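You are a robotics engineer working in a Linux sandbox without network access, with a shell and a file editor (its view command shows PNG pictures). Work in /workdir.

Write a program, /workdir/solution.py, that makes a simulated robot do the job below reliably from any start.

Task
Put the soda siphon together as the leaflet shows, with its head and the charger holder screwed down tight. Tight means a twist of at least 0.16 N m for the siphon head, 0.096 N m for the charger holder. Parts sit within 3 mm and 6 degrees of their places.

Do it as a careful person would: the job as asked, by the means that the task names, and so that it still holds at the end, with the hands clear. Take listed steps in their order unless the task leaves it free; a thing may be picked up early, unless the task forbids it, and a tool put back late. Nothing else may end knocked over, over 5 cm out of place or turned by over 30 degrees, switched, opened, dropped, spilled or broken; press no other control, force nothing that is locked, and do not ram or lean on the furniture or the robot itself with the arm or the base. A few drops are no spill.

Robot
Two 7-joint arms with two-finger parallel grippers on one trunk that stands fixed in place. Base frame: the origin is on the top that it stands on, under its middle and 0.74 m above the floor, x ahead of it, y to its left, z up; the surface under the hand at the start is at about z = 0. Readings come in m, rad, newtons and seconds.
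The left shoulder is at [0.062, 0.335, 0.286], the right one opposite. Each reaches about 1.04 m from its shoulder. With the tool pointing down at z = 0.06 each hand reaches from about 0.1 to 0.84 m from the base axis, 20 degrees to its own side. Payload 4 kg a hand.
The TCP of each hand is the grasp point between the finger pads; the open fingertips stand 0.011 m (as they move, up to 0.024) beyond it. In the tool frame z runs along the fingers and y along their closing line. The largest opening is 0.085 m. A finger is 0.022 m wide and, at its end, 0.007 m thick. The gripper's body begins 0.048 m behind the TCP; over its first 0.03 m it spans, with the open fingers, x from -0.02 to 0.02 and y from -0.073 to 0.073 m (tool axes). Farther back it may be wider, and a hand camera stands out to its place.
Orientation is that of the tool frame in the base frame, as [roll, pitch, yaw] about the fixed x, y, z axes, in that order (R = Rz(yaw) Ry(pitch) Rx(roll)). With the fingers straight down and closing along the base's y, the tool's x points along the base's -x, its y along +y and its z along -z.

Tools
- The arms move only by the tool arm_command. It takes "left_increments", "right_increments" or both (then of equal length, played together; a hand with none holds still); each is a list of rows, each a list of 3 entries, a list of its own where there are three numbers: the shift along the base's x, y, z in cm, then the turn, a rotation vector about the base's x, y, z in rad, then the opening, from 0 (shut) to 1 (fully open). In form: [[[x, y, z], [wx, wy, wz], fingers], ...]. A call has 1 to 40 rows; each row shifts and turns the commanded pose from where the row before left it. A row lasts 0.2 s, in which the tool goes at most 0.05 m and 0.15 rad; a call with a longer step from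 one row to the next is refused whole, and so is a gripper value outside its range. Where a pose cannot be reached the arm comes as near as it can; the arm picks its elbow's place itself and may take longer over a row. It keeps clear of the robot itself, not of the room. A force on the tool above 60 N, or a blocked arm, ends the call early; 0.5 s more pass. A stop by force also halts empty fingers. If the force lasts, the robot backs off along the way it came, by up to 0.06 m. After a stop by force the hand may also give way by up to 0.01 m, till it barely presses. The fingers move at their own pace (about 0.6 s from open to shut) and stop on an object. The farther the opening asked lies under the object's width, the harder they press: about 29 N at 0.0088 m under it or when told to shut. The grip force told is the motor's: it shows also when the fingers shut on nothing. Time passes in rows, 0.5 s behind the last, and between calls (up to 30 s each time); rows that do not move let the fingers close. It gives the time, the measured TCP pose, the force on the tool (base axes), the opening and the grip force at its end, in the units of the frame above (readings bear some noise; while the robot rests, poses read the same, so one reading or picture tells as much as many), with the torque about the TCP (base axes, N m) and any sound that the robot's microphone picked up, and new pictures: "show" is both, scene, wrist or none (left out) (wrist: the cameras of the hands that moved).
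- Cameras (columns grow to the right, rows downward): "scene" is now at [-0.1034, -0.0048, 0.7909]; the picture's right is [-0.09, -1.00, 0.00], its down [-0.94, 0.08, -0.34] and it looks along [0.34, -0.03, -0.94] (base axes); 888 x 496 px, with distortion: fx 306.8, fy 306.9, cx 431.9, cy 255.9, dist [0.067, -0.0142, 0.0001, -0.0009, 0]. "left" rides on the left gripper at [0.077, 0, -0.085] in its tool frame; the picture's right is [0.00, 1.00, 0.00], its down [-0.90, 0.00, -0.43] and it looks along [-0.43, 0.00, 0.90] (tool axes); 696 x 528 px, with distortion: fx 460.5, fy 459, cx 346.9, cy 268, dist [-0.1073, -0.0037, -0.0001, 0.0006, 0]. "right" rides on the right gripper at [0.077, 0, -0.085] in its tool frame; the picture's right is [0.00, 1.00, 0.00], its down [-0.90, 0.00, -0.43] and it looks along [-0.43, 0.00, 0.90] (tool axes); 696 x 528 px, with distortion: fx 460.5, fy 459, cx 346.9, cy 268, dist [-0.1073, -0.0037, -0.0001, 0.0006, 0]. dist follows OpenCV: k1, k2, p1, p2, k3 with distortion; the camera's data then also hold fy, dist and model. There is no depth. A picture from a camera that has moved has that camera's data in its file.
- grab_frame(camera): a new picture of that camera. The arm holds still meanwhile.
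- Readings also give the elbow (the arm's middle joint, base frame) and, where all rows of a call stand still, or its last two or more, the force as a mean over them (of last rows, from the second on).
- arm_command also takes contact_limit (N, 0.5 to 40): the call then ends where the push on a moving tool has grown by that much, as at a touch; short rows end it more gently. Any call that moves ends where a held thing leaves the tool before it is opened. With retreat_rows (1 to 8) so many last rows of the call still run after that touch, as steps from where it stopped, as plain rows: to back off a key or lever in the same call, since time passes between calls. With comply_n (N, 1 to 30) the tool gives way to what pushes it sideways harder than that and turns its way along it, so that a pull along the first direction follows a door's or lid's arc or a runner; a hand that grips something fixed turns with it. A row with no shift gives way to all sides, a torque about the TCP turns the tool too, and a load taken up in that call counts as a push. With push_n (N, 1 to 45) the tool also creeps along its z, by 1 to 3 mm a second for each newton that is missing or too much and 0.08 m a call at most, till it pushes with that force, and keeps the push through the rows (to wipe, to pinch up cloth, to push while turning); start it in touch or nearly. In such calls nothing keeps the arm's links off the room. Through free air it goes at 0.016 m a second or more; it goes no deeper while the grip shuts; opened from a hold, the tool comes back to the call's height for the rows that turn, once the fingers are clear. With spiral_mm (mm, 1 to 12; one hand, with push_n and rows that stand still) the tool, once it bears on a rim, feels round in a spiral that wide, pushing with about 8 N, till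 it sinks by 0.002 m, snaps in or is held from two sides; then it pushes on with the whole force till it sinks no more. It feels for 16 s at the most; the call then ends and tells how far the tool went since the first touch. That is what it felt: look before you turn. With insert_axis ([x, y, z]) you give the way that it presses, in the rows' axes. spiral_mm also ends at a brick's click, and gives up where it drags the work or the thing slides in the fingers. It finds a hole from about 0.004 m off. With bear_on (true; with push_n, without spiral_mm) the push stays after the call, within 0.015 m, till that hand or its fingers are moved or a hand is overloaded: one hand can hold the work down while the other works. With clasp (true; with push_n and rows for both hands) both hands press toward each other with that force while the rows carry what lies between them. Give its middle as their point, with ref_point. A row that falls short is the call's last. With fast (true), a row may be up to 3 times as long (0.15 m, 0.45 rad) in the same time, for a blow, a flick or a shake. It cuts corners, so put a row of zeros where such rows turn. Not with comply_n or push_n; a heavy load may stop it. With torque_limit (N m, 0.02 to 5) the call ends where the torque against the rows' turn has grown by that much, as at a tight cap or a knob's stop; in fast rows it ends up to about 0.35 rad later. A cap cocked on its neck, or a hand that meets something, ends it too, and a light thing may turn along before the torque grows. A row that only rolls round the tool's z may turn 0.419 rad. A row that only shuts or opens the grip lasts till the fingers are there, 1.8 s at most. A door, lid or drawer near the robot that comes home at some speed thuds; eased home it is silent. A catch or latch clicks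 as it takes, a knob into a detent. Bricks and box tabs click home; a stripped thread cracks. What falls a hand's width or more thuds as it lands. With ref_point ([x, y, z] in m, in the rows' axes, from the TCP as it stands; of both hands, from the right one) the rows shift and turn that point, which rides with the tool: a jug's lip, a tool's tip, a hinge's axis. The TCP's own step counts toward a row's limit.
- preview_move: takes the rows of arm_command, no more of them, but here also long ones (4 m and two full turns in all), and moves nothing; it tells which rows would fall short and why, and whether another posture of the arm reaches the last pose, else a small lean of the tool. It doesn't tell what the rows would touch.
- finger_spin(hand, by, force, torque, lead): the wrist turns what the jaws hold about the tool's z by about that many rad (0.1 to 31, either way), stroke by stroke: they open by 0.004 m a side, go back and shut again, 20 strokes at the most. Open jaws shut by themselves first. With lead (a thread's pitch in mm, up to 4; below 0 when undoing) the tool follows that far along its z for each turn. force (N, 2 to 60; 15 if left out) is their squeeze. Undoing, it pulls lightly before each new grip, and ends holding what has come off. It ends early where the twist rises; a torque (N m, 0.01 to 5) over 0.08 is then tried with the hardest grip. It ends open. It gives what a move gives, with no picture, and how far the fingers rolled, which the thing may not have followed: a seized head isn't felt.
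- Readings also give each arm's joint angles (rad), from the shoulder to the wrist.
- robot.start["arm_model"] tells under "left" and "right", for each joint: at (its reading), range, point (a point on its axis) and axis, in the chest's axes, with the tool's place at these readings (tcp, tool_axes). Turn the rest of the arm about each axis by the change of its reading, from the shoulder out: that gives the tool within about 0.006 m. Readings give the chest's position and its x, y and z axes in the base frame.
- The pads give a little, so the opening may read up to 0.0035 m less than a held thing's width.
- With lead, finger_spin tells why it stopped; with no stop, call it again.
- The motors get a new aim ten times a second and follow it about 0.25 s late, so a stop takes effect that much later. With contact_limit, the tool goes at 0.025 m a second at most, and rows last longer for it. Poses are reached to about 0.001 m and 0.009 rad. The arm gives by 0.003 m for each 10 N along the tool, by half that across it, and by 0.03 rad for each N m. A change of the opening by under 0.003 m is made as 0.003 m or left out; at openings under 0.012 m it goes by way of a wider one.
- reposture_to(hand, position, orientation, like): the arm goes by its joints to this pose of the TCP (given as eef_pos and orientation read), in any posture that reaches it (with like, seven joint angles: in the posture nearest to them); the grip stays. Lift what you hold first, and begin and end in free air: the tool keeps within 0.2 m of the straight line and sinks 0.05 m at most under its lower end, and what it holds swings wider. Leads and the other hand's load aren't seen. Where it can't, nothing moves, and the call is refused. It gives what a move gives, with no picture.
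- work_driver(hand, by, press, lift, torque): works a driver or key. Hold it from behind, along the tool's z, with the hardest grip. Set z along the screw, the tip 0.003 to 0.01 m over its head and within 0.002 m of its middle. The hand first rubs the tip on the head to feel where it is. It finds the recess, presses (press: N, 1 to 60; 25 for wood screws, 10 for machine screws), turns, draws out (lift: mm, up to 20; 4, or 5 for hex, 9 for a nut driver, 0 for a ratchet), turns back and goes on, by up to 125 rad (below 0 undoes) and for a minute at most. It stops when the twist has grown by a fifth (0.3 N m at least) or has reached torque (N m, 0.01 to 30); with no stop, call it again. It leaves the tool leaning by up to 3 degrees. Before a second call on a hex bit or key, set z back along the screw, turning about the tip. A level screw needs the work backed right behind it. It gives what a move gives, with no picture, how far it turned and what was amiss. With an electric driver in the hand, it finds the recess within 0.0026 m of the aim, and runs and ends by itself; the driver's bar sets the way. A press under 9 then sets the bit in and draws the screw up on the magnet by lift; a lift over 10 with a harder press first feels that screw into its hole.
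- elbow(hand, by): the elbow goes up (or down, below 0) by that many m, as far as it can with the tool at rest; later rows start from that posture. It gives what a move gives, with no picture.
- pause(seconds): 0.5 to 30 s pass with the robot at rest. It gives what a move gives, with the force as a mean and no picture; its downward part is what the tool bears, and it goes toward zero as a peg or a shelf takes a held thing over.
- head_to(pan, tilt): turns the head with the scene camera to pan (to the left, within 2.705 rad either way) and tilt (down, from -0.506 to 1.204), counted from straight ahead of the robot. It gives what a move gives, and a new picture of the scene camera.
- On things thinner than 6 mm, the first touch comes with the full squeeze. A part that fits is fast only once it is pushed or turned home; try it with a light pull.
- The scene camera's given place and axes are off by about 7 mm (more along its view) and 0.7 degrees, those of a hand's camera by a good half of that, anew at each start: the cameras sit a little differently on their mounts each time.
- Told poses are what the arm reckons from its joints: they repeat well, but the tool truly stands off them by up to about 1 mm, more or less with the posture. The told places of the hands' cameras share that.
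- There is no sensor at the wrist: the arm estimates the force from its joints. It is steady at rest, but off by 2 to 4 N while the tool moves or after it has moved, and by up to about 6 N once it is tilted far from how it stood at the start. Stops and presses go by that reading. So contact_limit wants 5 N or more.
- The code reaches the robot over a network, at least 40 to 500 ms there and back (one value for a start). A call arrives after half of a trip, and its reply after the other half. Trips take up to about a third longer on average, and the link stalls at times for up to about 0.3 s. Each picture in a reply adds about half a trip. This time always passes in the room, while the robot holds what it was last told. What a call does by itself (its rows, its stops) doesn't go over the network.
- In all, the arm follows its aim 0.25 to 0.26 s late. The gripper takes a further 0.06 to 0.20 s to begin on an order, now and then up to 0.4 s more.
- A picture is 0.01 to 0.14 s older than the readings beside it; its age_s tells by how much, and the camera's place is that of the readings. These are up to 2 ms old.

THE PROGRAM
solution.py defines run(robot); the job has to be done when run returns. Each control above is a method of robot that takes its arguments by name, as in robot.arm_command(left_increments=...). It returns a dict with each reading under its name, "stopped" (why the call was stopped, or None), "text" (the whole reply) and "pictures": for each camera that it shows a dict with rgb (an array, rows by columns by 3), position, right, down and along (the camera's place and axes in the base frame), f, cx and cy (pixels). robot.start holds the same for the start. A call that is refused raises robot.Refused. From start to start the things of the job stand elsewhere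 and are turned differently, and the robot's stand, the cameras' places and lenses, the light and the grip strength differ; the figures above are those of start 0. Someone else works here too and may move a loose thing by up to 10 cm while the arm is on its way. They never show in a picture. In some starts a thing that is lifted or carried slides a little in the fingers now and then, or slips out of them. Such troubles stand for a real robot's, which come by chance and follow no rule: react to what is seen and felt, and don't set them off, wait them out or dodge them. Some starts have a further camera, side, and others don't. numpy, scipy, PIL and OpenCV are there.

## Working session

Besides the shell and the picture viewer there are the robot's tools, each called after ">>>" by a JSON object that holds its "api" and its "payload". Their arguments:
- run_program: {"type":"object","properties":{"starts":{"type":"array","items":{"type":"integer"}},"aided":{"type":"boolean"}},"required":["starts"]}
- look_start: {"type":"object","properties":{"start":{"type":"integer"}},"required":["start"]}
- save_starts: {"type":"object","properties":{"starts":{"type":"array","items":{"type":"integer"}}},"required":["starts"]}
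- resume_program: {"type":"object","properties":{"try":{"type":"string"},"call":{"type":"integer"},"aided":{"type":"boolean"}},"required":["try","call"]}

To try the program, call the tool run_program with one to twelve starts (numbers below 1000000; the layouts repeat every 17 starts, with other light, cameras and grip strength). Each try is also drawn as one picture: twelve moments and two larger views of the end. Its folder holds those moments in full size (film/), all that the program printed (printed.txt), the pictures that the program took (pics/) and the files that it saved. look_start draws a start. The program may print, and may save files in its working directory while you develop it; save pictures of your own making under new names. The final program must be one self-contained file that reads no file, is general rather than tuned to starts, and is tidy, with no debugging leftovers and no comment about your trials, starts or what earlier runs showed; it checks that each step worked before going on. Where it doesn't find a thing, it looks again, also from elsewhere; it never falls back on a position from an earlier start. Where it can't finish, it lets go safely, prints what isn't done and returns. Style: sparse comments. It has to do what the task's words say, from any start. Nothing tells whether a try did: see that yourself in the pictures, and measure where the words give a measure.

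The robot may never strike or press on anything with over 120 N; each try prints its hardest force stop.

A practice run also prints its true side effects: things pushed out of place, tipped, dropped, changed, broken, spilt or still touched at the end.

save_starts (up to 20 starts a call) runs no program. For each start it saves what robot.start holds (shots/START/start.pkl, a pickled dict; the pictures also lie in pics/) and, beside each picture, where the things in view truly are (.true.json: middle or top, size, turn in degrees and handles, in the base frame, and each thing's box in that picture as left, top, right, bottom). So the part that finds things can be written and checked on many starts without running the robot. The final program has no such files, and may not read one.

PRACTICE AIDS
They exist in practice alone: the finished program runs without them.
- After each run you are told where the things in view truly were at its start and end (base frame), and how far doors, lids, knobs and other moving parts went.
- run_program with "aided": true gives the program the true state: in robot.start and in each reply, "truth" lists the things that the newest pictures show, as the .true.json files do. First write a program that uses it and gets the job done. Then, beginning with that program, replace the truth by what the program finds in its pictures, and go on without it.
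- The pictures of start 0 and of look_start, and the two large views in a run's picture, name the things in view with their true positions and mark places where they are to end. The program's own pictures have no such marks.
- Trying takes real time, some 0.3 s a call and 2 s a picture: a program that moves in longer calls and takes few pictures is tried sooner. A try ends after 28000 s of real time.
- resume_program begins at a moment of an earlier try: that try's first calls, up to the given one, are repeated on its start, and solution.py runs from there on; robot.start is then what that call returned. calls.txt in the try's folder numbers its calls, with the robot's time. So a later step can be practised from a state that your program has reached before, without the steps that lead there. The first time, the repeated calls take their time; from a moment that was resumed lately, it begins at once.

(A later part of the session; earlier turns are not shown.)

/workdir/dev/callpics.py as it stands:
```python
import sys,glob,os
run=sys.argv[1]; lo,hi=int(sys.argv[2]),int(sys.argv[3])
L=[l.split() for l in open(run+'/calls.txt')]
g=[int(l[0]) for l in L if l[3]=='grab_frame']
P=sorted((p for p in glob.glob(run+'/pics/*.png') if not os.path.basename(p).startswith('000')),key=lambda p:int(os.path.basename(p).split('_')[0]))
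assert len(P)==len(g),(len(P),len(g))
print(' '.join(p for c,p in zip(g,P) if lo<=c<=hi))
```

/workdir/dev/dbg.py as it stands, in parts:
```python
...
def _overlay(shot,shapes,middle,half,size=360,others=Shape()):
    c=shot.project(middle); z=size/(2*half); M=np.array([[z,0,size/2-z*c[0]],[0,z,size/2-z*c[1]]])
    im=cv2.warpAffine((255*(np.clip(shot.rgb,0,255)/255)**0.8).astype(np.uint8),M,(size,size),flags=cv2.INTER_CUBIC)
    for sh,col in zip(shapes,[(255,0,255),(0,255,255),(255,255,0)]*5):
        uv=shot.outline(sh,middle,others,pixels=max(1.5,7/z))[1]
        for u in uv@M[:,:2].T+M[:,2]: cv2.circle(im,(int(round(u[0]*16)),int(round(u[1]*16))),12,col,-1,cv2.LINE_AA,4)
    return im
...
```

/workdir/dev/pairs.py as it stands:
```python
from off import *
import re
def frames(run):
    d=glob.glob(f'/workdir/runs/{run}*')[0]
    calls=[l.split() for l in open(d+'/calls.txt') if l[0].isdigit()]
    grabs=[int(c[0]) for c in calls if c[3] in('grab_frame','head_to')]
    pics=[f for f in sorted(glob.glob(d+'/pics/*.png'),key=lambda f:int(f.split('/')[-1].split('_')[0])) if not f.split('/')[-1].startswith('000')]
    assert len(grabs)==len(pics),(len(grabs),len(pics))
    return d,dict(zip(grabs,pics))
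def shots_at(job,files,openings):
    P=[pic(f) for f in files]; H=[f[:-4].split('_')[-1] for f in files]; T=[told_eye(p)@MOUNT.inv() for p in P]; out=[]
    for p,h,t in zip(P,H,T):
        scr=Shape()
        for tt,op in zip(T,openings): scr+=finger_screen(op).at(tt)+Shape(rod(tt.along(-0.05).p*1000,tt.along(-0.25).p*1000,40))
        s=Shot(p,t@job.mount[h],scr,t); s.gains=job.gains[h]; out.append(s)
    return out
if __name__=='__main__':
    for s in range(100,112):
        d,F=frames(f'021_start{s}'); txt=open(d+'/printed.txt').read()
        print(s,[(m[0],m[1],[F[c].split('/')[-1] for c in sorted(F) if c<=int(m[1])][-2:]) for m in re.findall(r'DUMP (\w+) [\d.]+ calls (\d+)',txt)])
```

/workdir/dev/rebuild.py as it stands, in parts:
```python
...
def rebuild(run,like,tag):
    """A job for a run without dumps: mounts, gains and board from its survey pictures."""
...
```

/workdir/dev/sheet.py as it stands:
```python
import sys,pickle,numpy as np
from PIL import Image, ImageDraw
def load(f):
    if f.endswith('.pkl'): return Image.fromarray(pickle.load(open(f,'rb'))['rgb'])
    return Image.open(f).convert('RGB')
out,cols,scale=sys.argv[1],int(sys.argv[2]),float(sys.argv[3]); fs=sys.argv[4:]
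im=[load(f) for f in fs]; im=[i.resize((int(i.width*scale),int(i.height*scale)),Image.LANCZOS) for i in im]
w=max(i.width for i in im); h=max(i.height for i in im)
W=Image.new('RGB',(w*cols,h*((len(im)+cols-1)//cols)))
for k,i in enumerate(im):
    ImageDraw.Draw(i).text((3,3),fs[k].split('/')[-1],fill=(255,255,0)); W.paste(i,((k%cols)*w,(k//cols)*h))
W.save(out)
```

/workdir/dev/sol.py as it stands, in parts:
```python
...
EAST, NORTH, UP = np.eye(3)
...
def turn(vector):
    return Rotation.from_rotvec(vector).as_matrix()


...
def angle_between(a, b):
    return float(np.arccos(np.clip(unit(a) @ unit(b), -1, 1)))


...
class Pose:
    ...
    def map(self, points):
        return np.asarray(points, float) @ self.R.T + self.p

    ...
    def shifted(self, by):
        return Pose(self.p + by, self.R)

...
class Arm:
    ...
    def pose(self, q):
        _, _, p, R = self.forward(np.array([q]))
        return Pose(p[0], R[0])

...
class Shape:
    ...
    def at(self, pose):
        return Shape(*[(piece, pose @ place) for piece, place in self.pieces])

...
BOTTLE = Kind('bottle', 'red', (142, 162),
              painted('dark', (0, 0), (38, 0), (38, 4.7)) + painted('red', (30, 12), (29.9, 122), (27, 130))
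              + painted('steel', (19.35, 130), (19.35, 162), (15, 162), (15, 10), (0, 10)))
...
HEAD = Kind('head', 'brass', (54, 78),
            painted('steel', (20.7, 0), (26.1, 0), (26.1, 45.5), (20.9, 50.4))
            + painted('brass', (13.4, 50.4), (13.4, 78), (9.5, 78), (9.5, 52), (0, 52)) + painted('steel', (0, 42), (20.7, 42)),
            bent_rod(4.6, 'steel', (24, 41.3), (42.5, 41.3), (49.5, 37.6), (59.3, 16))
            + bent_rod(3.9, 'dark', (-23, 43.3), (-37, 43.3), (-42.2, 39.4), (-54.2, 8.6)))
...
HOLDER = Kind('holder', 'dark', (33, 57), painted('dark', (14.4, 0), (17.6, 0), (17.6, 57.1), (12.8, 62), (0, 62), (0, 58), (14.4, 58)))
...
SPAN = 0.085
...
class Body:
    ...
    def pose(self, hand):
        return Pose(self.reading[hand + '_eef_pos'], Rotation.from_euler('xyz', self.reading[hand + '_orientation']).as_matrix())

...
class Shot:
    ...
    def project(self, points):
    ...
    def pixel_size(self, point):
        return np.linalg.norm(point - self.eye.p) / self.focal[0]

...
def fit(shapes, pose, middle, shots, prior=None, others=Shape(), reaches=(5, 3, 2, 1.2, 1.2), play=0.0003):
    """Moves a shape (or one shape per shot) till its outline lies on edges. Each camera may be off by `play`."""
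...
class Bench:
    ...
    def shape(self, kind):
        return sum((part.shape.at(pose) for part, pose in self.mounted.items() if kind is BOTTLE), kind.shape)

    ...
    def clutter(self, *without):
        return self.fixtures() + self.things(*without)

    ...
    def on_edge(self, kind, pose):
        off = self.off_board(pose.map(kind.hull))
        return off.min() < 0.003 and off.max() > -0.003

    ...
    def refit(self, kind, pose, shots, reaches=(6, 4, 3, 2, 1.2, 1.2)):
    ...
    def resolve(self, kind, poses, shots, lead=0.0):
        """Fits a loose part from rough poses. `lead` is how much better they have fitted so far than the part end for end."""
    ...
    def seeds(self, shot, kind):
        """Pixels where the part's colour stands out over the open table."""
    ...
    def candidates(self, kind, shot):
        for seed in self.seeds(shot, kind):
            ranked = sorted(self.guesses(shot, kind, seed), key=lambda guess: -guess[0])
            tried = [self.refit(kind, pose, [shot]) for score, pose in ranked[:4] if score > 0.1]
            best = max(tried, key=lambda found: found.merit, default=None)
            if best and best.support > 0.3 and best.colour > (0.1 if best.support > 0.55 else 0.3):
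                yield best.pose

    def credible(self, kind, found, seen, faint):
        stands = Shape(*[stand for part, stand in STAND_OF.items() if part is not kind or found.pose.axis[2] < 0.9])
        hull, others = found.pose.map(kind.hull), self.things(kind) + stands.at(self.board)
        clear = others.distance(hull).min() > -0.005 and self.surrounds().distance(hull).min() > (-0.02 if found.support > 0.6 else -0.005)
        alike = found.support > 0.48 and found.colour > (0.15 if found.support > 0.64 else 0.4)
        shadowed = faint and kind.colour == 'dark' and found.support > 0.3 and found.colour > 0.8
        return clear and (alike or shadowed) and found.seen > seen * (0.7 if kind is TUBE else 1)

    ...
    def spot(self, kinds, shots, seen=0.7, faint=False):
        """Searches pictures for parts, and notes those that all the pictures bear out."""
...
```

>>> {"api": "run_program", "payload": {"starts": [228,229,230,231,232,233,234,235,236,237,238,239]}}

```text
start 228: the program ran to its end; ended at 931 s after 437 calls; force stops 0; side effects: none; picture: runs/043_start228/film.png
truly, at the start (base frame, m): siphon bottle middle [0.174, 0.041, 0.087], turned -140.0 degrees; neck collar middle [0.261, 0.375, 0.015], turned -35.0 degrees; level sleeve middle [0.305, 0.211, 0.034], turned -8.0 degrees; riser tube middle [0.337, 0.282, 0.091], turned -90.0 degrees; rubber seal middle [0.218, 0.298, 0.014], turned -73.0 degrees; soda charger middle [0.398, -0.308, 0.042], turned -32.0 degrees; siphon head middle [0.224, -0.102, 0.034], turned 36.0 degrees; charger holder middle [0.223, -0.356, 0.027], turned -136.0 degrees; green work board middle [0.357, 0.022, 0.035], turned -90.0 degrees; siphon leaflet middle [0.634, -0.255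, 0.133], turned -91.0 degrees
truly, at the end (base frame, m): siphon bottle middle [0.312, 0.068, 0.09], turned -124.0 degrees; neck collar middle [0.312, 0.069, 0.145], turned 31.0 degrees; siphon head middle [0.309, 0.067, 0.194], turned -150.0 degrees; charger holder middle [0.312, 0.068, 0.248], turned 177.0 degrees
The siphon is put together, with head and charger holder tight.

start 229: the program ran to its end; ended at 846 s after 425 calls; force stops 0; side effects: none; picture: runs/043_start229/film.png
truly, at the start (base frame, m): siphon bottle middle [0.203, 0.223, 0.09], turned 13.0 degrees; neck collar middle [0.109, 0.006, 0.006], turned -148.0 degrees; level sleeve middle [0.179, 0.106, 0.034], turned 59.0 degrees; riser tube middle [0.287, 0.232, 0.091], turned -90.0 degrees; rubber seal middle [0.166, 0.303, 0.014], turned 92.0 degrees; soda charger middle [0.374, -0.279, 0.042], turned -167.0 degrees; siphon head middle [0.099, -0.22, 0.025], turned -93.0 degrees; charger holder middle [0.216, -0.161, 0.027], turned 69.0 degrees; green work board middle [0.307, -0.028, 0.035], turned -90.0 degrees
truly, at the end (base frame, m): siphon bottle middle [0.323, 0.018, 0.09], turned 10.0 degrees; neck collar middle [0.323, 0.018, 0.145], turned -61.0 degrees; siphon head middle [0.32, 0.018, 0.194], turned 172.0 degrees; charger holder middle [0.323, 0.018, 0.248], turned -97.0 degrees
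The siphon is put together, with head and charger holder tight.

start 230: the program ran to its end; ended at 932 s after 425 calls; force stops 0; side effects: none; picture: runs/043_start230/film.png
truly, at the start (base frame, m): siphon bottle middle [0.252, 0.042, 0.09], turned -40.0 degrees; neck collar middle [0.223, 0.207, 0.015], turned 178.0 degrees; level sleeve middle [0.117, 0.164, 0.016], turned 86.0 degrees; riser tube middle [0.287, 0.382, 0.091], turned -90.0 degrees; rubber seal middle [0.24, 0.457, 0.014], turned 76.0 degrees; soda charger middle [0.286, -0.25, 0.042], turned 33.0 degrees; siphon head middle [0.134, -0.042, 0.026], turned 73.0 degrees; charger holder middle [0.162, 0.091, 0.027], turned -102.0 degrees; green work board middle [0.307, 0.122, 0.035], turned -90.0 degrees; siphon leaflet middle [0.585, -0.234, 0.133], turned -90.0 degrees
truly, at the end (base frame, m): siphon bottle middle [0.252, 0.042, 0.09], turned -47.0 degrees; neck collar middle [0.252, 0.043, 0.145], turned 157.0 degrees; siphon head middle [0.249, 0.041, 0.194], turned -168.0 degrees; charger holder middle [0.252, 0.042, 0.248], turned 47.0 degrees
The siphon is put together, with head and charger holder tight.

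start 231: the program ran to its end; ended at 1412 s after 730 calls; force stops 0; side effects: none; picture: runs/043_start231/film.png
truly, at the start (base frame, m): siphon bottle middle [0.305, 0.067, 0.09], turned 149.0 degrees; neck collar middle [0.223, 0.251, 0.015], turned -27.0 degrees; level sleeve middle [0.302, 0.343, 0.034], turned 28.0 degrees; riser tube middle [0.337, 0.232, 0.091], turned -90.0 degrees; rubber seal middle [0.168, 0.076, 0.005], turned -65.0 degrees; soda charger middle [0.321, -0.364, 0.042], turned 127.0 degrees; siphon head middle [0.164, -0.165, 0.025], turned -155.0 degrees; charger holder middle [0.161, -0.077, 0.018], turned -14.0 degrees; green work board middle [0.357, -0.028, 0.035], turned -90.0 degrees
truly, at the end (base frame, m): siphon bottle middle [0.305, 0.067, 0.09], turned 149.0 degrees; neck collar middle [0.305, 0.067, 0.145], turned -27.0 degrees; level sleeve middle [0.305, 0.067, 0.154], turned -39.0 degrees; riser tube middle [0.305, 0.067, 0.107], turned -123.0 degrees; rubber seal middle [0.306, 0.067, 0.184], turned -74.0 degrees; soda charger middle [0.321, -0.364, 0.042], turned 127.0 degrees; siphon head middle [0.143, -0.069, 0.025], turned -145.0 degrees; charger holder middle [0.178, 0.038, 0.018], turned 0.0 degrees
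truly, parts that move: door lever turns from 0 (shut) to 40 (open) degrees: -0 at the start, -0 to -0 on the way, -0 at the end
Stopped: the head is not to be found.
Not done: head, charger, holder.

start 232: the program ran to its end; ended at 1390 s after 661 calls; force stops 0; side effects: none; picture: runs/043_start232/film.png
truly, at the start (base frame, m): siphon bottle middle [0.113, -0.061, 0.081], turned 34.0 degrees; neck collar middle [0.175, 0.265, 0.01], turned -96.0 degrees; level sleeve middle [0.294, 0.424, 0.034], turned -75.0 degrees; riser tube middle [0.337, 0.332, 0.091], turned -90.0 degrees; rubber seal middle [0.229, 0.052, 0.014], turned -29.0 degrees; soda charger middle [0.317, 0.021, 0.042], turned 82.0 degrees; siphon head middle [0.247, -0.329, 0.033], turned -112.0 degrees; charger holder middle [0.14, -0.142, 0.018], turned -49.0 degrees; siphon leaflet middle [0.627, -0.318, 0.133], turned -90.0 degrees; green work board middle [0.357, 0.072, 0.035], turned -90.0 degrees
truly, at the end (base frame, m): siphon bottle middle [0.326, 0.023, 0.09], turned 85.0 degrees; neck collar middle [0.327, 0.023, 0.145], turned -146.0 degrees; siphon head middle [0.328, 0.026, 0.194], turned 54.0 degrees; charger holder middle [0.326, 0.023, 0.248], turned -25.0 degrees
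The siphon is put together, with head and charger holder tight.

start 233: the program ran to its end; ended at 896 s after 464 calls; force stops 0; side effects: none; picture: runs/043_start233/film.png
truly, at the start (base frame, m): siphon bottle middle [0.07, -0.196, 0.081], turned 47.0 degrees; neck collar middle [0.099, 0.205, 0.006], turned -176.0 degrees; level sleeve middle [0.229, 0.261, 0.034], turned 103.0 degrees; riser tube middle [0.287, 0.282, 0.091], turned -90.0 degrees; rubber seal middle [0.219, 0.381, 0.014], turned 5.0 degrees; soda charger middle [0.348, -0.294, 0.042], turned -118.0 degrees; siphon head middle [0.171, 0.046, 0.034], turned -38.0 degrees; charger holder middle [0.257, -0.343, 0.027], turned -60.0 degrees; green work board middle [0.307, 0.022, 0.035], turned -90.0 degrees
truly, at the end (base frame, m): siphon bottle middle [0.323, -0.07, 0.09], turned 44.0 degrees; neck collar middle [0.322, -0.069, 0.145], turned 161.0 degrees; siphon head middle [0.326, -0.071, 0.194], turned -26.0 degrees; charger holder middle [0.323, -0.07, 0.248], turned -61.0 degrees
The siphon is put together, with head and charger holder tight.

start 234: the program ran to its end; ended at 1105 s after 566 calls; force stops 0; side effects: none; picture: runs/043_start234/film.png
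truly, at the start (base frame, m): siphon bottle middle [0.101, -0.23, 0.085], turned -87.0 degrees; neck collar middle [0.199, 0.228, 0.015], turned -56.0 degrees; level sleeve middle [0.189, 0.306, 0.034], turned 110.0 degrees; riser tube middle [0.277, 0.203, 0.091], turned -89.0 degrees; rubber seal middle [0.252, -0.003, 0.014], turned -11.0 degrees; soda charger middle [0.293, -0.348, 0.042], turned 29.0 degrees; siphon head middle [0.114, -0.003, 0.025], turned -162.0 degrees; charger holder middle [0.222, -0.426, 0.027], turned -9.0 degrees; siphon leaflet middle [0.577, -0.441, 0.133], turned -90.0 degrees; green work board middle [0.301, -0.057, 0.035], turned -89.0 degrees
truly, at the end (base frame, m): siphon bottle middle [0.32, -0.147, 0.09], turned -63.0 degrees; neck collar middle [0.32, -0.147, 0.145], turned -130.0 degrees; siphon head middle [0.318, -0.15, 0.194], turned -122.0 degrees; charger holder middle [0.32, -0.147, 0.248], turned 160.0 degrees
The siphon is put together, with head and charger holder tight.

start 235: the program ran to its end; ended at 903 s after 417 calls; force stops 0; side effects: none; picture: runs/043_start235/film.png
truly, at the start (base frame, m): siphon bottle middle [0.16, -0.046, 0.085], turned -87.0 degrees; neck collar middle [0.259, -0.114, 0.015], turned 67.0 degrees; level sleeve middle [0.161, -0.126, 0.025], turned 152.0 degrees; riser tube middle [0.337, 0.132, 0.091], turned -90.0 degrees; rubber seal middle [0.217, 0.265, 0.014], turned -121.0 degrees; soda charger middle [0.325, -0.27, 0.042], turned -23.0 degrees; siphon head middle [0.167, -0.275, 0.025], turned -124.0 degrees; charger holder middle [0.313, -0.322, 0.027], turned -7.0 degrees; green work board middle [0.357, -0.128, 0.035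], turned -90.0 degrees; siphon leaflet middle [0.635, -0.504, 0.133], turned -89.0 degrees
truly, at the end (base frame, m): siphon bottle middle [0.312, 0.015, 0.09], turned -122.0 degrees; neck collar middle [0.312, 0.015, 0.145], turned 50.0 degrees; siphon head middle [0.315, 0.017, 0.194], turned 40.0 degrees; charger holder middle [0.312, 0.015, 0.248], turned -134.0 degrees
The siphon is put together, with head and charger holder tight.

start 236: the program ran to its end; ended at 865 s after 427 calls; force stops 0; side effects: none; picture: runs/043_start236/film.png
truly, at the start (base frame, m): siphon bottle middle [0.246, -0.112, 0.09], turned -57.0 degrees; neck collar middle [0.228, 0.028, 0.015], turned -49.0 degrees; level sleeve middle [0.187, 0.123, 0.034], turned -54.0 degrees; riser tube middle [0.287, 0.182, 0.091], turned -90.0 degrees; rubber seal middle [0.204, 0.272, 0.014], turned -132.0 degrees; soda charger middle [0.336, -0.347, 0.042], turned 104.0 degrees; siphon head middle [0.103, -0.104, 0.025], turned -103.0 degrees; charger holder middle [0.212, -0.221, 0.027], turned 145.0 degrees; green work board middle [0.307, -0.078, 0.035], turned -90.0 degrees; siphon leaflet middle [0.577, -0.468, 0.133], turned -90.0 degrees
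truly, at the end (base frame, m): siphon bottle middle [0.247, -0.111, 0.09], turned -61.0 degrees; neck collar middle [0.246, -0.112, 0.145], turned -61.0 degrees; siphon head middle [0.248, -0.108, 0.194], turned 63.0 degrees; charger holder middle [0.247, -0.111, 0.248], turned -113.0 degrees
The siphon is put together, with head and charger holder tight.

start 237: the program ran to its end; ended at 870 s after 436 calls; force stops 0; side effects: none; picture: runs/043_start237/film.png
truly, at the start (base frame, m): siphon bottle middle [0.224, 0.182, 0.09], turned -21.0 degrees; neck collar middle [0.232, 0.386, 0.015], turned -159.0 degrees; level sleeve middle [0.105, 0.092, 0.025], turned 70.0 degrees; riser tube middle [0.287, 0.282, 0.091], turned -90.0 degrees; rubber seal middle [0.221, 0.304, 0.014], turned -22.0 degrees; soda charger middle [0.296, -0.28, 0.042], turned 144.0 degrees; siphon head middle [0.183, -0.176, 0.034], turned 10.0 degrees; charger holder middle [0.145, -0.047, 0.026], turned 96.0 degrees; green work board middle [0.307, 0.022, 0.035], turned -90.0 degrees
truly, at the end (base frame, m): siphon bottle middle [0.323, 0.022, 0.09], turned -22.0 degrees; neck collar middle [0.323, 0.022, 0.145], turned 22.0 degrees; level sleeve middle [0.323, 0.022, 0.154], turned 39.0 degrees; siphon head middle [0.32, 0.021, 0.194], turned -156.0 degrees; charger holder middle [0.323, 0.022, 0.248], turned -101.0 degrees
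The siphon is put together, with head and charger holder tight.

start 238: the program ran to its end; ended at 979 s after 489 calls; force stops 0; side effects: none; picture: runs/043_start238/film.png
truly, at the start (base frame, m): siphon bottle middle [0.237, 0.035, 0.09], turned -127.0 degrees; neck collar middle [0.207, 0.147, 0.015], turned -90.0 degrees; level sleeve middle [0.111, 0.183, 0.017], turned -74.0 degrees; riser tube middle [0.287, 0.282, 0.091], turned -90.0 degrees; rubber seal middle [0.062, 0.227, 0.005], turned -118.0 degrees; soda charger middle [0.265, -0.262, 0.042], turned -79.0 degrees; siphon head middle [0.19, -0.164, 0.034], turned 95.0 degrees; charger holder middle [0.094, 0.003, 0.018], turned 118.0 degrees; green work board middle [0.307, 0.022, 0.035], turned -90.0 degrees
truly, at the end (base frame, m): siphon bottle middle [0.238, 0.036, 0.09], turned -124.0 degrees; neck collar middle [0.238, 0.037, 0.145], turned -112.0 degrees; siphon head middle [0.234, 0.036, 0.194], turned -171.0 degrees; charger holder middle [0.238, 0.036, 0.248], turned -145.0 degrees
truly, parts that move: door lever turns from 0 (shut) to 40 (open) degrees: -0 at the start, -0 to -0 on the way, -0 at the end
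The siphon is put together, with head and charger holder tight.

start 239: the program ran to its end; ended at 897 s after 410 calls; force stops 0; side effects: none; picture: runs/043_start239/film.png
truly, at the start (base frame, m): siphon bottle middle [0.235, 0.03, 0.09], turned -56.0 degrees; neck collar middle [0.134, 0.183, 0.012], turned -91.0 degrees; level sleeve middle [0.253, 0.236, 0.034], turned 102.0 degrees; riser tube middle [0.287, 0.182, 0.091], turned -90.0 degrees; rubber seal middle [0.142, 0.0, 0.012], turned -164.0 degrees; soda charger middle [0.287, -0.434, 0.042], turned 81.0 degrees; siphon head middle [0.18, -0.206, 0.034], turned -131.0 degrees; charger holder middle [0.236, -0.427, 0.027], turned -146.0 degrees; green work board middle [0.307, -0.078, 0.035], turned -90.0 degrees; siphon leaflet middle [0.585, -0.45, 0.133], turned -89.0 degrees
truly, at the end (base frame, m): siphon bottle middle [0.241, 0.036, 0.09], turned -61.0 degrees; neck collar middle [0.241, 0.036, 0.145], turned -144.0 degrees; siphon head middle [0.242, 0.032, 0.194], turned -71.0 degrees; charger holder middle [0.241, 0.036, 0.248], turned -52.0 degrees
The siphon is put together, with head and charger holder tight.
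```

```bash
cd /workdir; cmp solution.py dev/final_v9.py && echo same; python3 - <<'E'
for s in (231,232,234,238):
    L=[l.split() for l in open(f'runs/043_start{s}/calls.txt')]
    pat=''.join(l[3][0] for l in L)
    print(s)
    for i in range(0,len(pat),100): print('  ',i+1,' '.join(pat[j:j+10] for j in range(i,min(i+100,len(pat)),10)))
E
cat dev/rebuild.py; cat dev/t40.py
```

```text
same
231
   1 grragagagg rrgrrgrrgr ragagaggrr grrgrrgrrg agaaaagarr raarrgrrrg agaaaaarrr grrrgagaaa agarrrgarg gaggaggaag
   101 gaaggaaggr rrgagaaaag arrraarrag rragrrgaga aaagaaaarr agrrgagaaa agaagaaaaa agrrrgagaa aagarrrgar aggaggagga
   201 aggaaggaag grrgagaaaa aarragrrga gaaaagrrrg arggaggagg aaggaaggaa ggrrgagaaa agarrrgara ggaggaggaa ggaggaaggr
   301 rrgagaaaag araaragrgr grgrgrgrgr rgrrgrrgrr grrgrrgrgr rgrrgrrgrr grrrgrrgrr grrgrrgrrg rrgrgrgrgr grrgrrgrrg
   401 rrgrrgrrgr rgrrgrrgrr grrgrrgrrg rrgrrgrrgr rgrrgrrgrr grrgrrgrrg rrgrrrgrrg rrgrrgrrgr rgrrgrrgrr grrgrrgrrr
   501 grrgrrgrrg rrgrrgrrgr rgrrgrrgrr grrgrrrgrr grrgrrgrrg rrgrrgrrgr rgrrgrrgrr rgrrrgrrgr rgrrgrrgrr grrgrrgrrg
   601 rrgrrgrrgr rgrrgrrgrr grrgrrgrrg rrgrrgrrgr rgrrgrrgrr grrgrrgrrg rrgrrgrrgr rgrrgrrrgr rgrrgrrgrr grrgrrgrrg
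   701 rrgrrgrrgr rrgrrgrrgr rgrrgrrgrr
232
   1 grragagagg rrgrrgrrgr ragagaggrr grrgrrgrrg agaaaagaag aaaaaagrrr garrrgagaa aagaagaaaa aagrrgagaa aagarrgarr
   101 rrraggagga ggaggaagga aggaaggrrr rrrrgagaaa agaagaaaaa agrrrgagaa aaarrrgaga aaagaagaaa aaagrragrr gagrrrgaga
   201 aaagaagaaa aaagrragrr gagaaaagar rrgarrggag gaggaaggaa ggaaggrrga gaaaagaaga aaaaagrrrr gagaaaagar rgarraggag
   301 gaggaaggaa ggaaggrrga gaaaagaaga aaaaagrrrg agaaaagarr rgarraggag gaggaaggag gaaggrrgag aaaagaagaa aaaagrrrrg
   401 agaaaagarr rrrgaragga ggaggaggag gaaggaaggr rrrgagaaar gagaagfgfg fgfgaagrga gaaaaaaaaa aarrrragrr agrrrgagaa
   501 aagaagaaaa aagrrrrgag aaaagrrrga gaaaagaaga aaaaagrrrg araggaggag gaaggaagga aggrrrrrrr gagaaaagar rrrrrrgara
   601 ggaggaggag gaaggaaggr rrgagaaarg agaagfgfgf gfgfgaaaar ragrragrr
234
   1 grragagagg rrgrrgrrgr ragagaggrr grrgrrgrrr gagaaaagaa gaaaaaagrr rrgagaaaag arrrgarrag gaggaggaag gaaggaaggr
   101 rrgagaaaag arrrrgarag gaggaggaag gaaggaaggr rgagaaaaga rrgarggagg aggaaggaag gaaggrrrga gaaaagarrr garggaggag
   201 gaggaaggag gaaggrrrga gaaarrrgag aaarrrgaga aarrrgagaa arrrgagaaa agaaaarrag rrgagaaaag arraarragr rgagaaaaga
   301 rrrgarrrgg aggaggagga aggaaggrrr gagaaargag aagfgfgfgf gaagrgagaa aaaaaaaaar rrragrragr rrgagaaaag arrrgargga
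   401 ggaggaagga aggaaggrrr gagaaaagaa arragrrgag aaaagarrra arragrrgag aaaagarrrr rgaaaaaagr rrgagaaaag arrrgaragg
   501 aggaggagga ggaggaagga aggrrrgaga aargagaagf gfgfgfgfga aaarrragrr agrr
238
   1 grragagagg rrgrrgrrgr ragagaggrr grrgrrgrrr gagaaaagaa arragrrgag aaaagaaarr agrrgagaaa aarrragrrg agaaaagarr
   101 rgarggagga ggaagaarrg rragrrrrrr gagaaaagar rrrrrrgarg gaggaggagg aggaaggaag gaaggrrgag aaaagarrga raggaggagg
   201 aaggaaggaa ggrrrgagaa aagarrrgar aggaggagga aggaggaagg rrrgagaaaa garrrrgarg gaggaggagg aggaggaagg aaggrrgaga
   301 aargagaagf gfgfgfgfga agrgagaaaa aaaaaaarrr ragrragrrg agaaaagarr rgarggagga ggaggaggaa ggaaggaagg rrrgagaaaa
   401 gaagaaaaaa grrgagaaaa garrrgargg aggaggagga aggaaggrrg agaaargaga agfgfgfgfg fgfgaaaarr agrragrr
from pairs import *
exec(open('dbg.py').read().split('def _save')[0])
def rebuild(run,like,tag):
    """A job for a run without dumps: mounts, gains and board from its survey pictures."""
    d,F=frames(run); cs=sorted(F); job=load(like,tag); S={}
    for h in HANDS:
        fs=[F[c] for c in cs if F[c].endswith(h+'.png')][:7]
        job.mount[h],sup=calibrate([pic(f) for f in fs[:3]],[0.0003,0.0402,0.0853]); job.gains[h]=np.ones(3,np.float32); S[h]=fs[3:]
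    S={h:[shots_at(job,[f],[SPAN])[0] for f in S[h]] for h in HANDS}
    job.bench.fit_board(S['left']+S['right'],(20,12,8,5,3,2,1.2))
    for h in HANDS: job.gains[h]=job.bench.white_balance(S[h])
    return job,F
from rebuild import *
from multiprocessing import Pool
job,F=rebuild('035_start204','032_start153','head'); B=job.bench; cs=sorted(F)
B.loose.pop(CHARGER); B.loose[BOTTLE].p[:2]=0.236,0.037; B.leaflet=LEAFLET.at(ORIGIN.shifted([0.179,-0.39,0]))
M=np.array([0.356,-0.1358,0.018]); A=unit([0.465,-0.885,0])
def err(p): return None if p is None else ((1000*(p.map(CHARGER.body.middle)-M)).round(1).tolist(),round(np.degrees(angle_between(p.axis,A))))
def one(c):
    s=shots_at(job,[F[c]],[SPAN])[0]; B.loose.pop(CHARGER,None)
    B.spot([CHARGER],[s]); p=B.loose.get(CHARGER); vis=s.shows(M+np.outer([-0.03,0,0.03],A),B.clutter(CHARGER)).all(); out=[]
    if vis:
        rng=np.random.default_rng(c)
        for flip in (1,-1):
            R=turn((np.arctan2(flip*A[1],flip*A[0])+np.pi/2+rng.normal()*0.1)*UP)@CHARGER.lying[0]; q=Pose([0,0,0],R); q=q.shifted(M+rng.normal(size=3)*[0.003,0.003,0]-q.map(CHARGER.body.middle))
            B.loose[CHARGER]=q; B.lead[CHARGER]=0.01; r=B.track(CHARGER,s); out.append(None if r is None else err(B.loose[CHARGER]))
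    return c,vis,round(float(np.linalg.norm(s.eye.p-M)),2),err(p),out
if __name__=='__main__':
    with Pool(2) as P: R=P.map(one,[c for c in cs if 360<c<762])
    for r in R:
        if r[1] or r[3]: print(*r)
```

View /workdir/runs/043_start231/film.png

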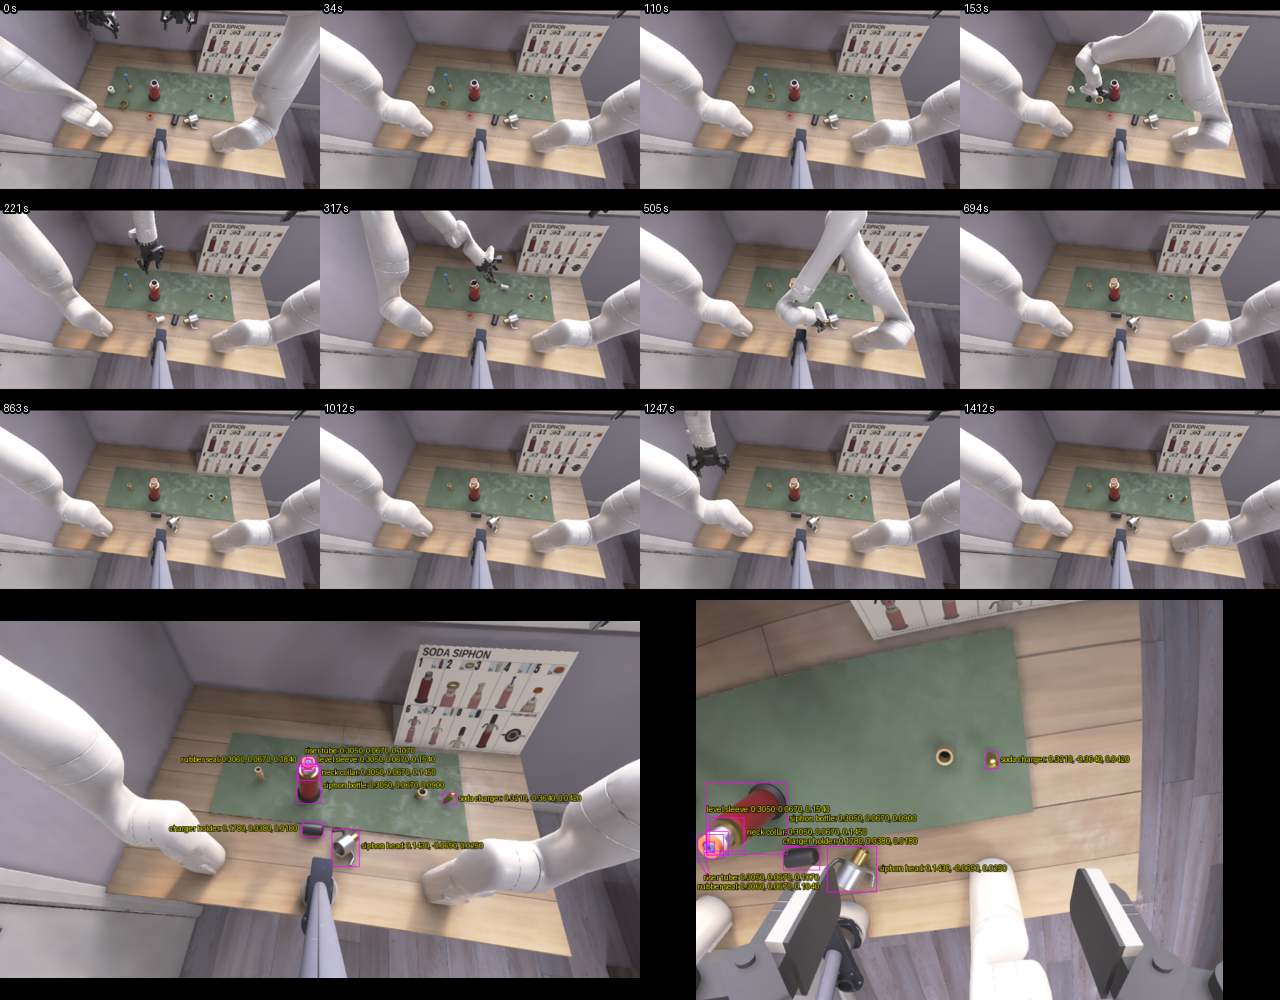

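```bash
cd /workdir; cat dev/pairs.py dev/off.py | head -80; ls runs/032_start*/state_seal.pkl; nproc; python3 dev/sheet.py /tmp/a.png 4 0.5 $(python3 dev/callpics.py runs/043_start231 300 326)
```

```text
from off import *
import re
def frames(run):
    d=glob.glob(f'/workdir/runs/{run}*')[0]
    calls=[l.split() for l in open(d+'/calls.txt') if l[0].isdigit()]
    grabs=[int(c[0]) for c in calls if c[3] in('grab_frame','head_to')]
    pics=[f for f in sorted(glob.glob(d+'/pics/*.png'),key=lambda f:int(f.split('/')[-1].split('_')[0])) if not f.split('/')[-1].startswith('000')]
    assert len(grabs)==len(pics),(len(grabs),len(pics))
    return d,dict(zip(grabs,pics))
def shots_at(job,files,openings):
    P=[pic(f) for f in files]; H=[f[:-4].split('_')[-1] for f in files]; T=[told_eye(p)@MOUNT.inv() for p in P]; out=[]
    for p,h,t in zip(P,H,T):
        scr=Shape()
        for tt,op in zip(T,openings): scr+=finger_screen(op).at(tt)+Shape(rod(tt.along(-0.05).p*1000,tt.along(-0.25).p*1000,40))
        s=Shot(p,t@job.mount[h],scr,t); s.gains=job.gains[h]; out.append(s)
    return out
if __name__=='__main__':
    for s in range(100,112):
        d,F=frames(f'021_start{s}'); txt=open(d+'/printed.txt').read()
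        print(s,[(m[0],m[1],[F[c].split('/')[-1] for c in sorted(F) if c<=int(m[1])][-2:]) for m in re.findall(r'DUMP (\w+) [\d.]+ calls (\d+)',txt)])
import os; os.environ['OMP_NUM_THREADS']=os.environ['OPENBLAS_NUM_THREADS']='1'
import pickle,glob,time,json,sys
from sol import *
np.set_printoptions(precision=3,suppress=True,linewidth=170)
K={k.name:k for k in KINDS}
class Mock:
    class Refused(Exception): pass
    def __init__(self,start):
        self.start=start; self.r={k:v for k,v in self.start.items() if k not in('pictures','arm_model')}; self.r['stopped']=None
        self.arm={h:Arm(self.start,h) for h in HANDS}; self.n=0
    def set(self,h,q):
        p=self.arm[h].pose(q); self.r[h+'_joint angles']=list(q); self.r[h+'_eef_pos']=list(p.p); self.r[h+'_orientation']=list(Rotation.from_matrix(p.R).as_euler('xyz'))
    def reposture_to(self,hand,position,orientation,like):
        self.r['clock']+=1+np.abs(np.array(like)-self.r[hand+'_joint angles']).max()*1.5; self.n+=1
        self.set(hand,np.array(like)); return dict(self.r)
    def arm_command(self,**k):
        for h in HANDS:
            for sh,w,g in k.get(h+'_increments',()):
                q=np.array(self.r[h+'_joint angles']); p=self.arm[h].pose(q)
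                self.set(h,self.arm[h].settle(q[None],Pose(p.p+np.array(sh)/100,turn(w)@p.R))[0][0]); self.r[h+'_opening']=g*SPAN
        return dict(self.r)
def load(run,tag,blind=True):
    l,m,b,mo,g,aim,asked,st=pickle.load(open(glob.glob(f'/workdir/runs/{run}*/state_{tag}.pkl')[0],'rb'))
    job=Job(Mock(st)); job.bench=Bench(Pose(*b),job.body.frame)
    job.bench.loose={K[k]:Pose(*v) for k,v in l.items()}; job.bench.mounted={K[k]:Pose(*v) for k,v in m.items()}
    job.bench.lead={k:0.05 for k in KINDS}; job.mount={h:Pose(*v) for h,v in mo.items()}; job.gains=g; job.seated=set(job.bench.mounted); job.done=set(job.seated)
    for h in HANDS: job.body.robot.set(h,job.body.parked(h))
    job.body.reading.update(job.body.robot.r); job.body.aim={h:job.body.pose(h) for h in HANDS}
    if blind:
        job.look_at=lambda *a:None; job.shot=lambda *a:None; job.check_hold=lambda *a:True; job.gripping=lambda h:True
        job.squeeze=lambda plan:job.body.grip(plan.hand,plan.grasp.width)
    return job
def pic(path):
    d=json.load(open(path[:-4]+'.json')); d['rgb']=cv2.imread(path)[...,::-1].copy(); return d
runs/032_start132/state_seal.pkl
runs/032_start138/state_seal.pkl
runs/032_start145/state_seal.pkl
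runs/032_start146/state_seal.pkl
runs/032_start147/state_seal.pkl
runs/032_start148/state_seal.pkl
runs/032_start149/state_seal.pkl
runs/032_start150/state_seal.pkl
runs/032_start151/state_seal.pkl
runs/032_start152/state_seal.pkl
runs/032_start153/state_seal.pkl
2
```

View /tmp/a.png

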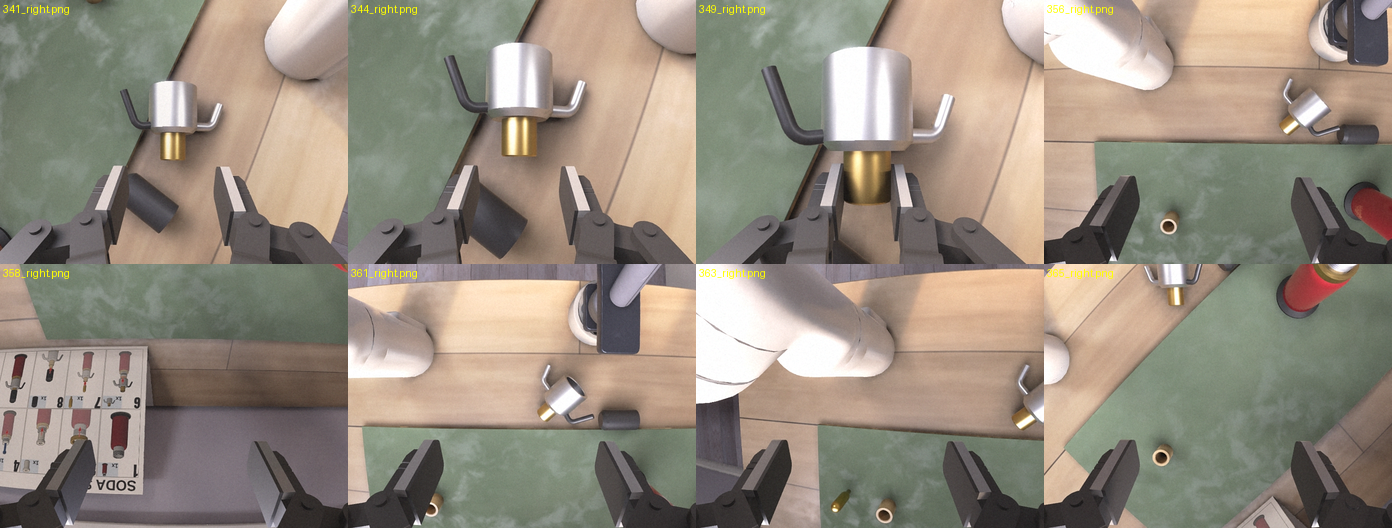

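```bash
cd /workdir/dev; cat > t42.py <<'E'
from rebuild import *
job,F=rebuild('043_start231','032_start146','seal'); B=job.bench; cs=sorted(F)
B.loose.pop(HEAD,None); B.loose[BOTTLE].p[:2]=0.305,0.067
R=turn((np.radians(-14)+np.pi/2)*UP)@HOLDER.lying[0]; q=Pose([0,0,0],R); stale=q.shifted([0.161,-0.077,0.018]-q.map(HOLDER.body.middle))
print({k.name:p.p for k,p in B.loose.items()})
for c in [c for c in cs if 316<=c<345]:
    s=shots_at(job,[F[c]],[SPAN])[0]; out=[]
    for keep in (1,0):
        B.loose.pop(HEAD,None); B.loose.pop(HOLDER,None)
        if keep:
            B.loose[HOLDER]=stale; f=B.refit(HOLDER,stale,[s]); out.append((round(f.support,2),round(f.colour,2),round(f.seen,2),B.credible(HOLDER,f,0.7,True)))
        B.spot([HEAD],[s]); out.append(B.loose[HEAD].map(HEAD.body.middle).round(3).tolist() if HEAD in B.loose else None)
    print(c,F[c].split('/')[-1],*out)
E
time python3 t42.py
```

```text
{'bottle': array([0.305, 0.067, 0.009]), 'charger': array([ 0.321, -0.364,  0.009]), 'holder': array([ 0.131, -0.07 ,  0.019])}
317 356_right.png (0.21, 0.29, np.float64(1.0), False) None [0.146, -0.068, 0.027]
319 358_right.png (0.0, 0.0, 0.0, False) None None
321 361_right.png (0.16, 0.15, np.float64(1.0), False) None None
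323 363_right.png (0.17, 0.39, np.float64(0.73), False) None None
325 365_right.png (0.18, 0.26, np.float64(1.0), False) None None
327 367_right.png (0.0, 0.0, 0.0, False) None None
329 369_right.png (0.24, 0.28, np.float64(1.0), False) None None
332 372_right.png (0.0, 0.0, 0.0, False) None None
335 376_left.png (0.22, 0.42, np.float64(0.68), False) None None
338 379_right.png (0.0, 0.0, 0.0, False) None None
341 382_right.png (0.0, 0.0, 0.0, False) None None
344 385_right.png (0.0, 0.0, 0.0, False) None None
real	0m19.369s
user	0m19.053s
sys	0m0.523s
```

```bash
cd /workdir/dev; cat > t43.py <<'E'
from rebuild import *
from multiprocessing import Pool
job,F=rebuild('043_start231','032_start146','seal'); B=job.bench; cs=sorted(F)
B.loose.pop(HEAD,None); B.loose.pop(HOLDER); B.loose[BOTTLE].p[:2]=0.305,0.067
s=shots_at(job,[F[317]],[SPAN])[0]; B.spot([HEAD],[s]); T=B.loose.pop(HEAD); M=T.map(HEAD.body.middle)
def one(c):
    s=shots_at(job,[F[c]],[SPAN])[0]; B.loose.pop(HEAD,None)
    t=B.refit(HEAD,T,[s])
    if t.seen<0.7: return None
    stub=s.project(T.map([0,0,0.066])); seeds=B.seeds(s,HEAD); d=np.linalg.norm(seeds-stub,axis=1).round().tolist() if len(seeds) else []
    cand=[(round(1000*np.linalg.norm(p.map(HEAD.body.middle)-M)),round(np.degrees(angle_between(p.axis,T.axis)))) for p in B.candidates(HEAD,s)]
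    B.spot([HEAD],[s]); p=B.loose.pop(HEAD,None)
    return c,F[c].split('/')[-1],'true',round(t.support,2),round(t.colour,2),round(float(t.seen),2),B.credible(HEAD,t,0.7,False),'seeds',d,'cand',cand,'found',p and round(1000*np.linalg.norm(p.map(HEAD.body.middle)-M))
if __name__=='__main__':
    with Pool(2) as P: R=P.map(one,[c for c in cs if 316<=c<530])
    for r in R:
        if r: print(*r)
E
time python3 t43.py
```

```text
317 356_right.png true 0.69 0.89 1.0 True seeds [4.0, 65.0] cand [(1, 14)] found 0
321 361_right.png true 0.58 0.88 1.0 True seeds [5.0, 67.0] cand [(2, 18)] found None
325 365_right.png true 0.7 0.88 0.77 True seeds [6.0, 69.0] cand [(22, 94)] found None
329 369_right.png true 0.58 0.78 1.0 True seeds [6.0, 301.0, 398.0] cand [] found None
383 427_right.png true 0.67 0.89 0.98 True seeds [2.0] cand [(3, 20)] found None
385 429_right.png true 0.64 0.95 1.0 True seeds [4.0] cand [(4, 18)] found None
387 431_right.png true 0.62 0.9 0.73 True seeds [5.0, 77.0, 517.0] cand [(54, 89), (39, 93)] found None
389 433_right.png true 0.65 0.92 0.99 True seeds [3.0] cand [(11, 19)] found None
391 435_right.png true 0.73 0.86 0.71 True seeds [4.0] cand [(7, 17)] found 3
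394 439_left.png true 0.55 0.79 1.0 True seeds [13.0] cand [(2, 29)] found None
400 445_left.png true 0.67 0.69 0.89 True seeds [24.0] cand [(72, 158)] found None
448 496_right.png true 0.71 0.9 1.0 True seeds [5.0, 69.0] cand [(1, 4), (16, 88)] found 1
451 499_right.png true 0.59 0.85 1.0 True seeds [5.0, 70.0] cand [(1, 14)] found None
463 511_right.png true 0.63 0.83 1.0 True seeds [15.0, 552.0] cand [(5, 25)] found None
519 570_right.png true 0.67 0.9 1.0 True seeds [4.0, 65.0] cand [(1, 5)] found 0
522 573_right.png true 0.58 0.85 1.0 True seeds [7.0, 429.0, 249.0, 69.0, 282.0] cand [(1, 4)] found 0
528 579_right.png true 0.71 0.89 0.76 True seeds [5.0, 67.0] cand [(22, 94)] found None
real	0m28.159s
user	0m43.479s
sys	0m0.636s
```

```bash
cd /workdir/dev; cat > t44.py <<'E'
from rebuild import *
job,F=rebuild('043_start231','032_start146','seal'); B=job.bench; cs=sorted(F)
B.loose.pop(HEAD,None); B.loose.pop(HOLDER); B.loose[BOTTLE].p[:2]=0.305,0.067
s=shots_at(job,[F[317]],[SPAN])[0]; B.spot([HEAD],[s]); T=B.loose.pop(HEAD); M=T.map(HEAD.body.middle)
S=[shots_at(job,[F[c]],[SPAN])[0] for c in (317,321,329,383,389,394,463)]
f=fit(HEAD.shape,T,HEAD.body.middle,S,None,B.clutter(HEAD),play=0.0006); print('multi',f.support,f.pose.map(HEAD.body.middle),'\n',f.pose.R,'low',f.pose.map(HEAD.hull)[:,2].min(), B.on_edge(HEAD,f.pose))
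print('T',M,'\n',T.R); print('lying',[R[2] for R in HEAD.lying])
ims=[]
for s in S[:4]:
    c=list(B.candidates(HEAD,s)); r=B.resolve(HEAD,c[:1],[s]) if c else None
    if r: print(round(r.support,2),round(r.colour,2),r.pose.R[2],B.credible(HEAD,r,0.7,False))
    ims.append(_overlay(s,[HEAD.shape.at(f.pose)]+([HEAD.shape.at(r.pose)] if r else []),M,0.08/s.pixel_size(M)))
cv2.imwrite('/tmp/a.png',np.hstack(ims)[...,::-1])
E
python3 t44.py
```

```text
multi 0.6139264174174919 [ 0.145 -0.068  0.027] 
 [[-0.729  0.108  0.676]
 [-0.509  0.576 -0.64 ]
 [-0.458 -0.811 -0.365]] low -0.0001757273942367965 False
T [ 0.146 -0.068  0.027] 
 [[-0.723  0.134  0.678]
 [-0.509  0.56  -0.653]
 [-0.467 -0.817 -0.337]]
lying [array([-0.352,  0.936,  0.   ]), array([-0.352, -0.936,  0.   ])]
0.67 0.89 [-0.467 -0.817 -0.337] TrueTraceback (most recent call last):
  File "/workdir/dev/t44.py", line 12, in <module>
    ims.append(_overlay(s,[HEAD.shape.at(f.pose)]+([HEAD.shape.at(r.pose)] if r else []),M,0.08/s.pixel_size(M)))
               ^^^^^^^^
NameError: name '_overlay' is not defined
```

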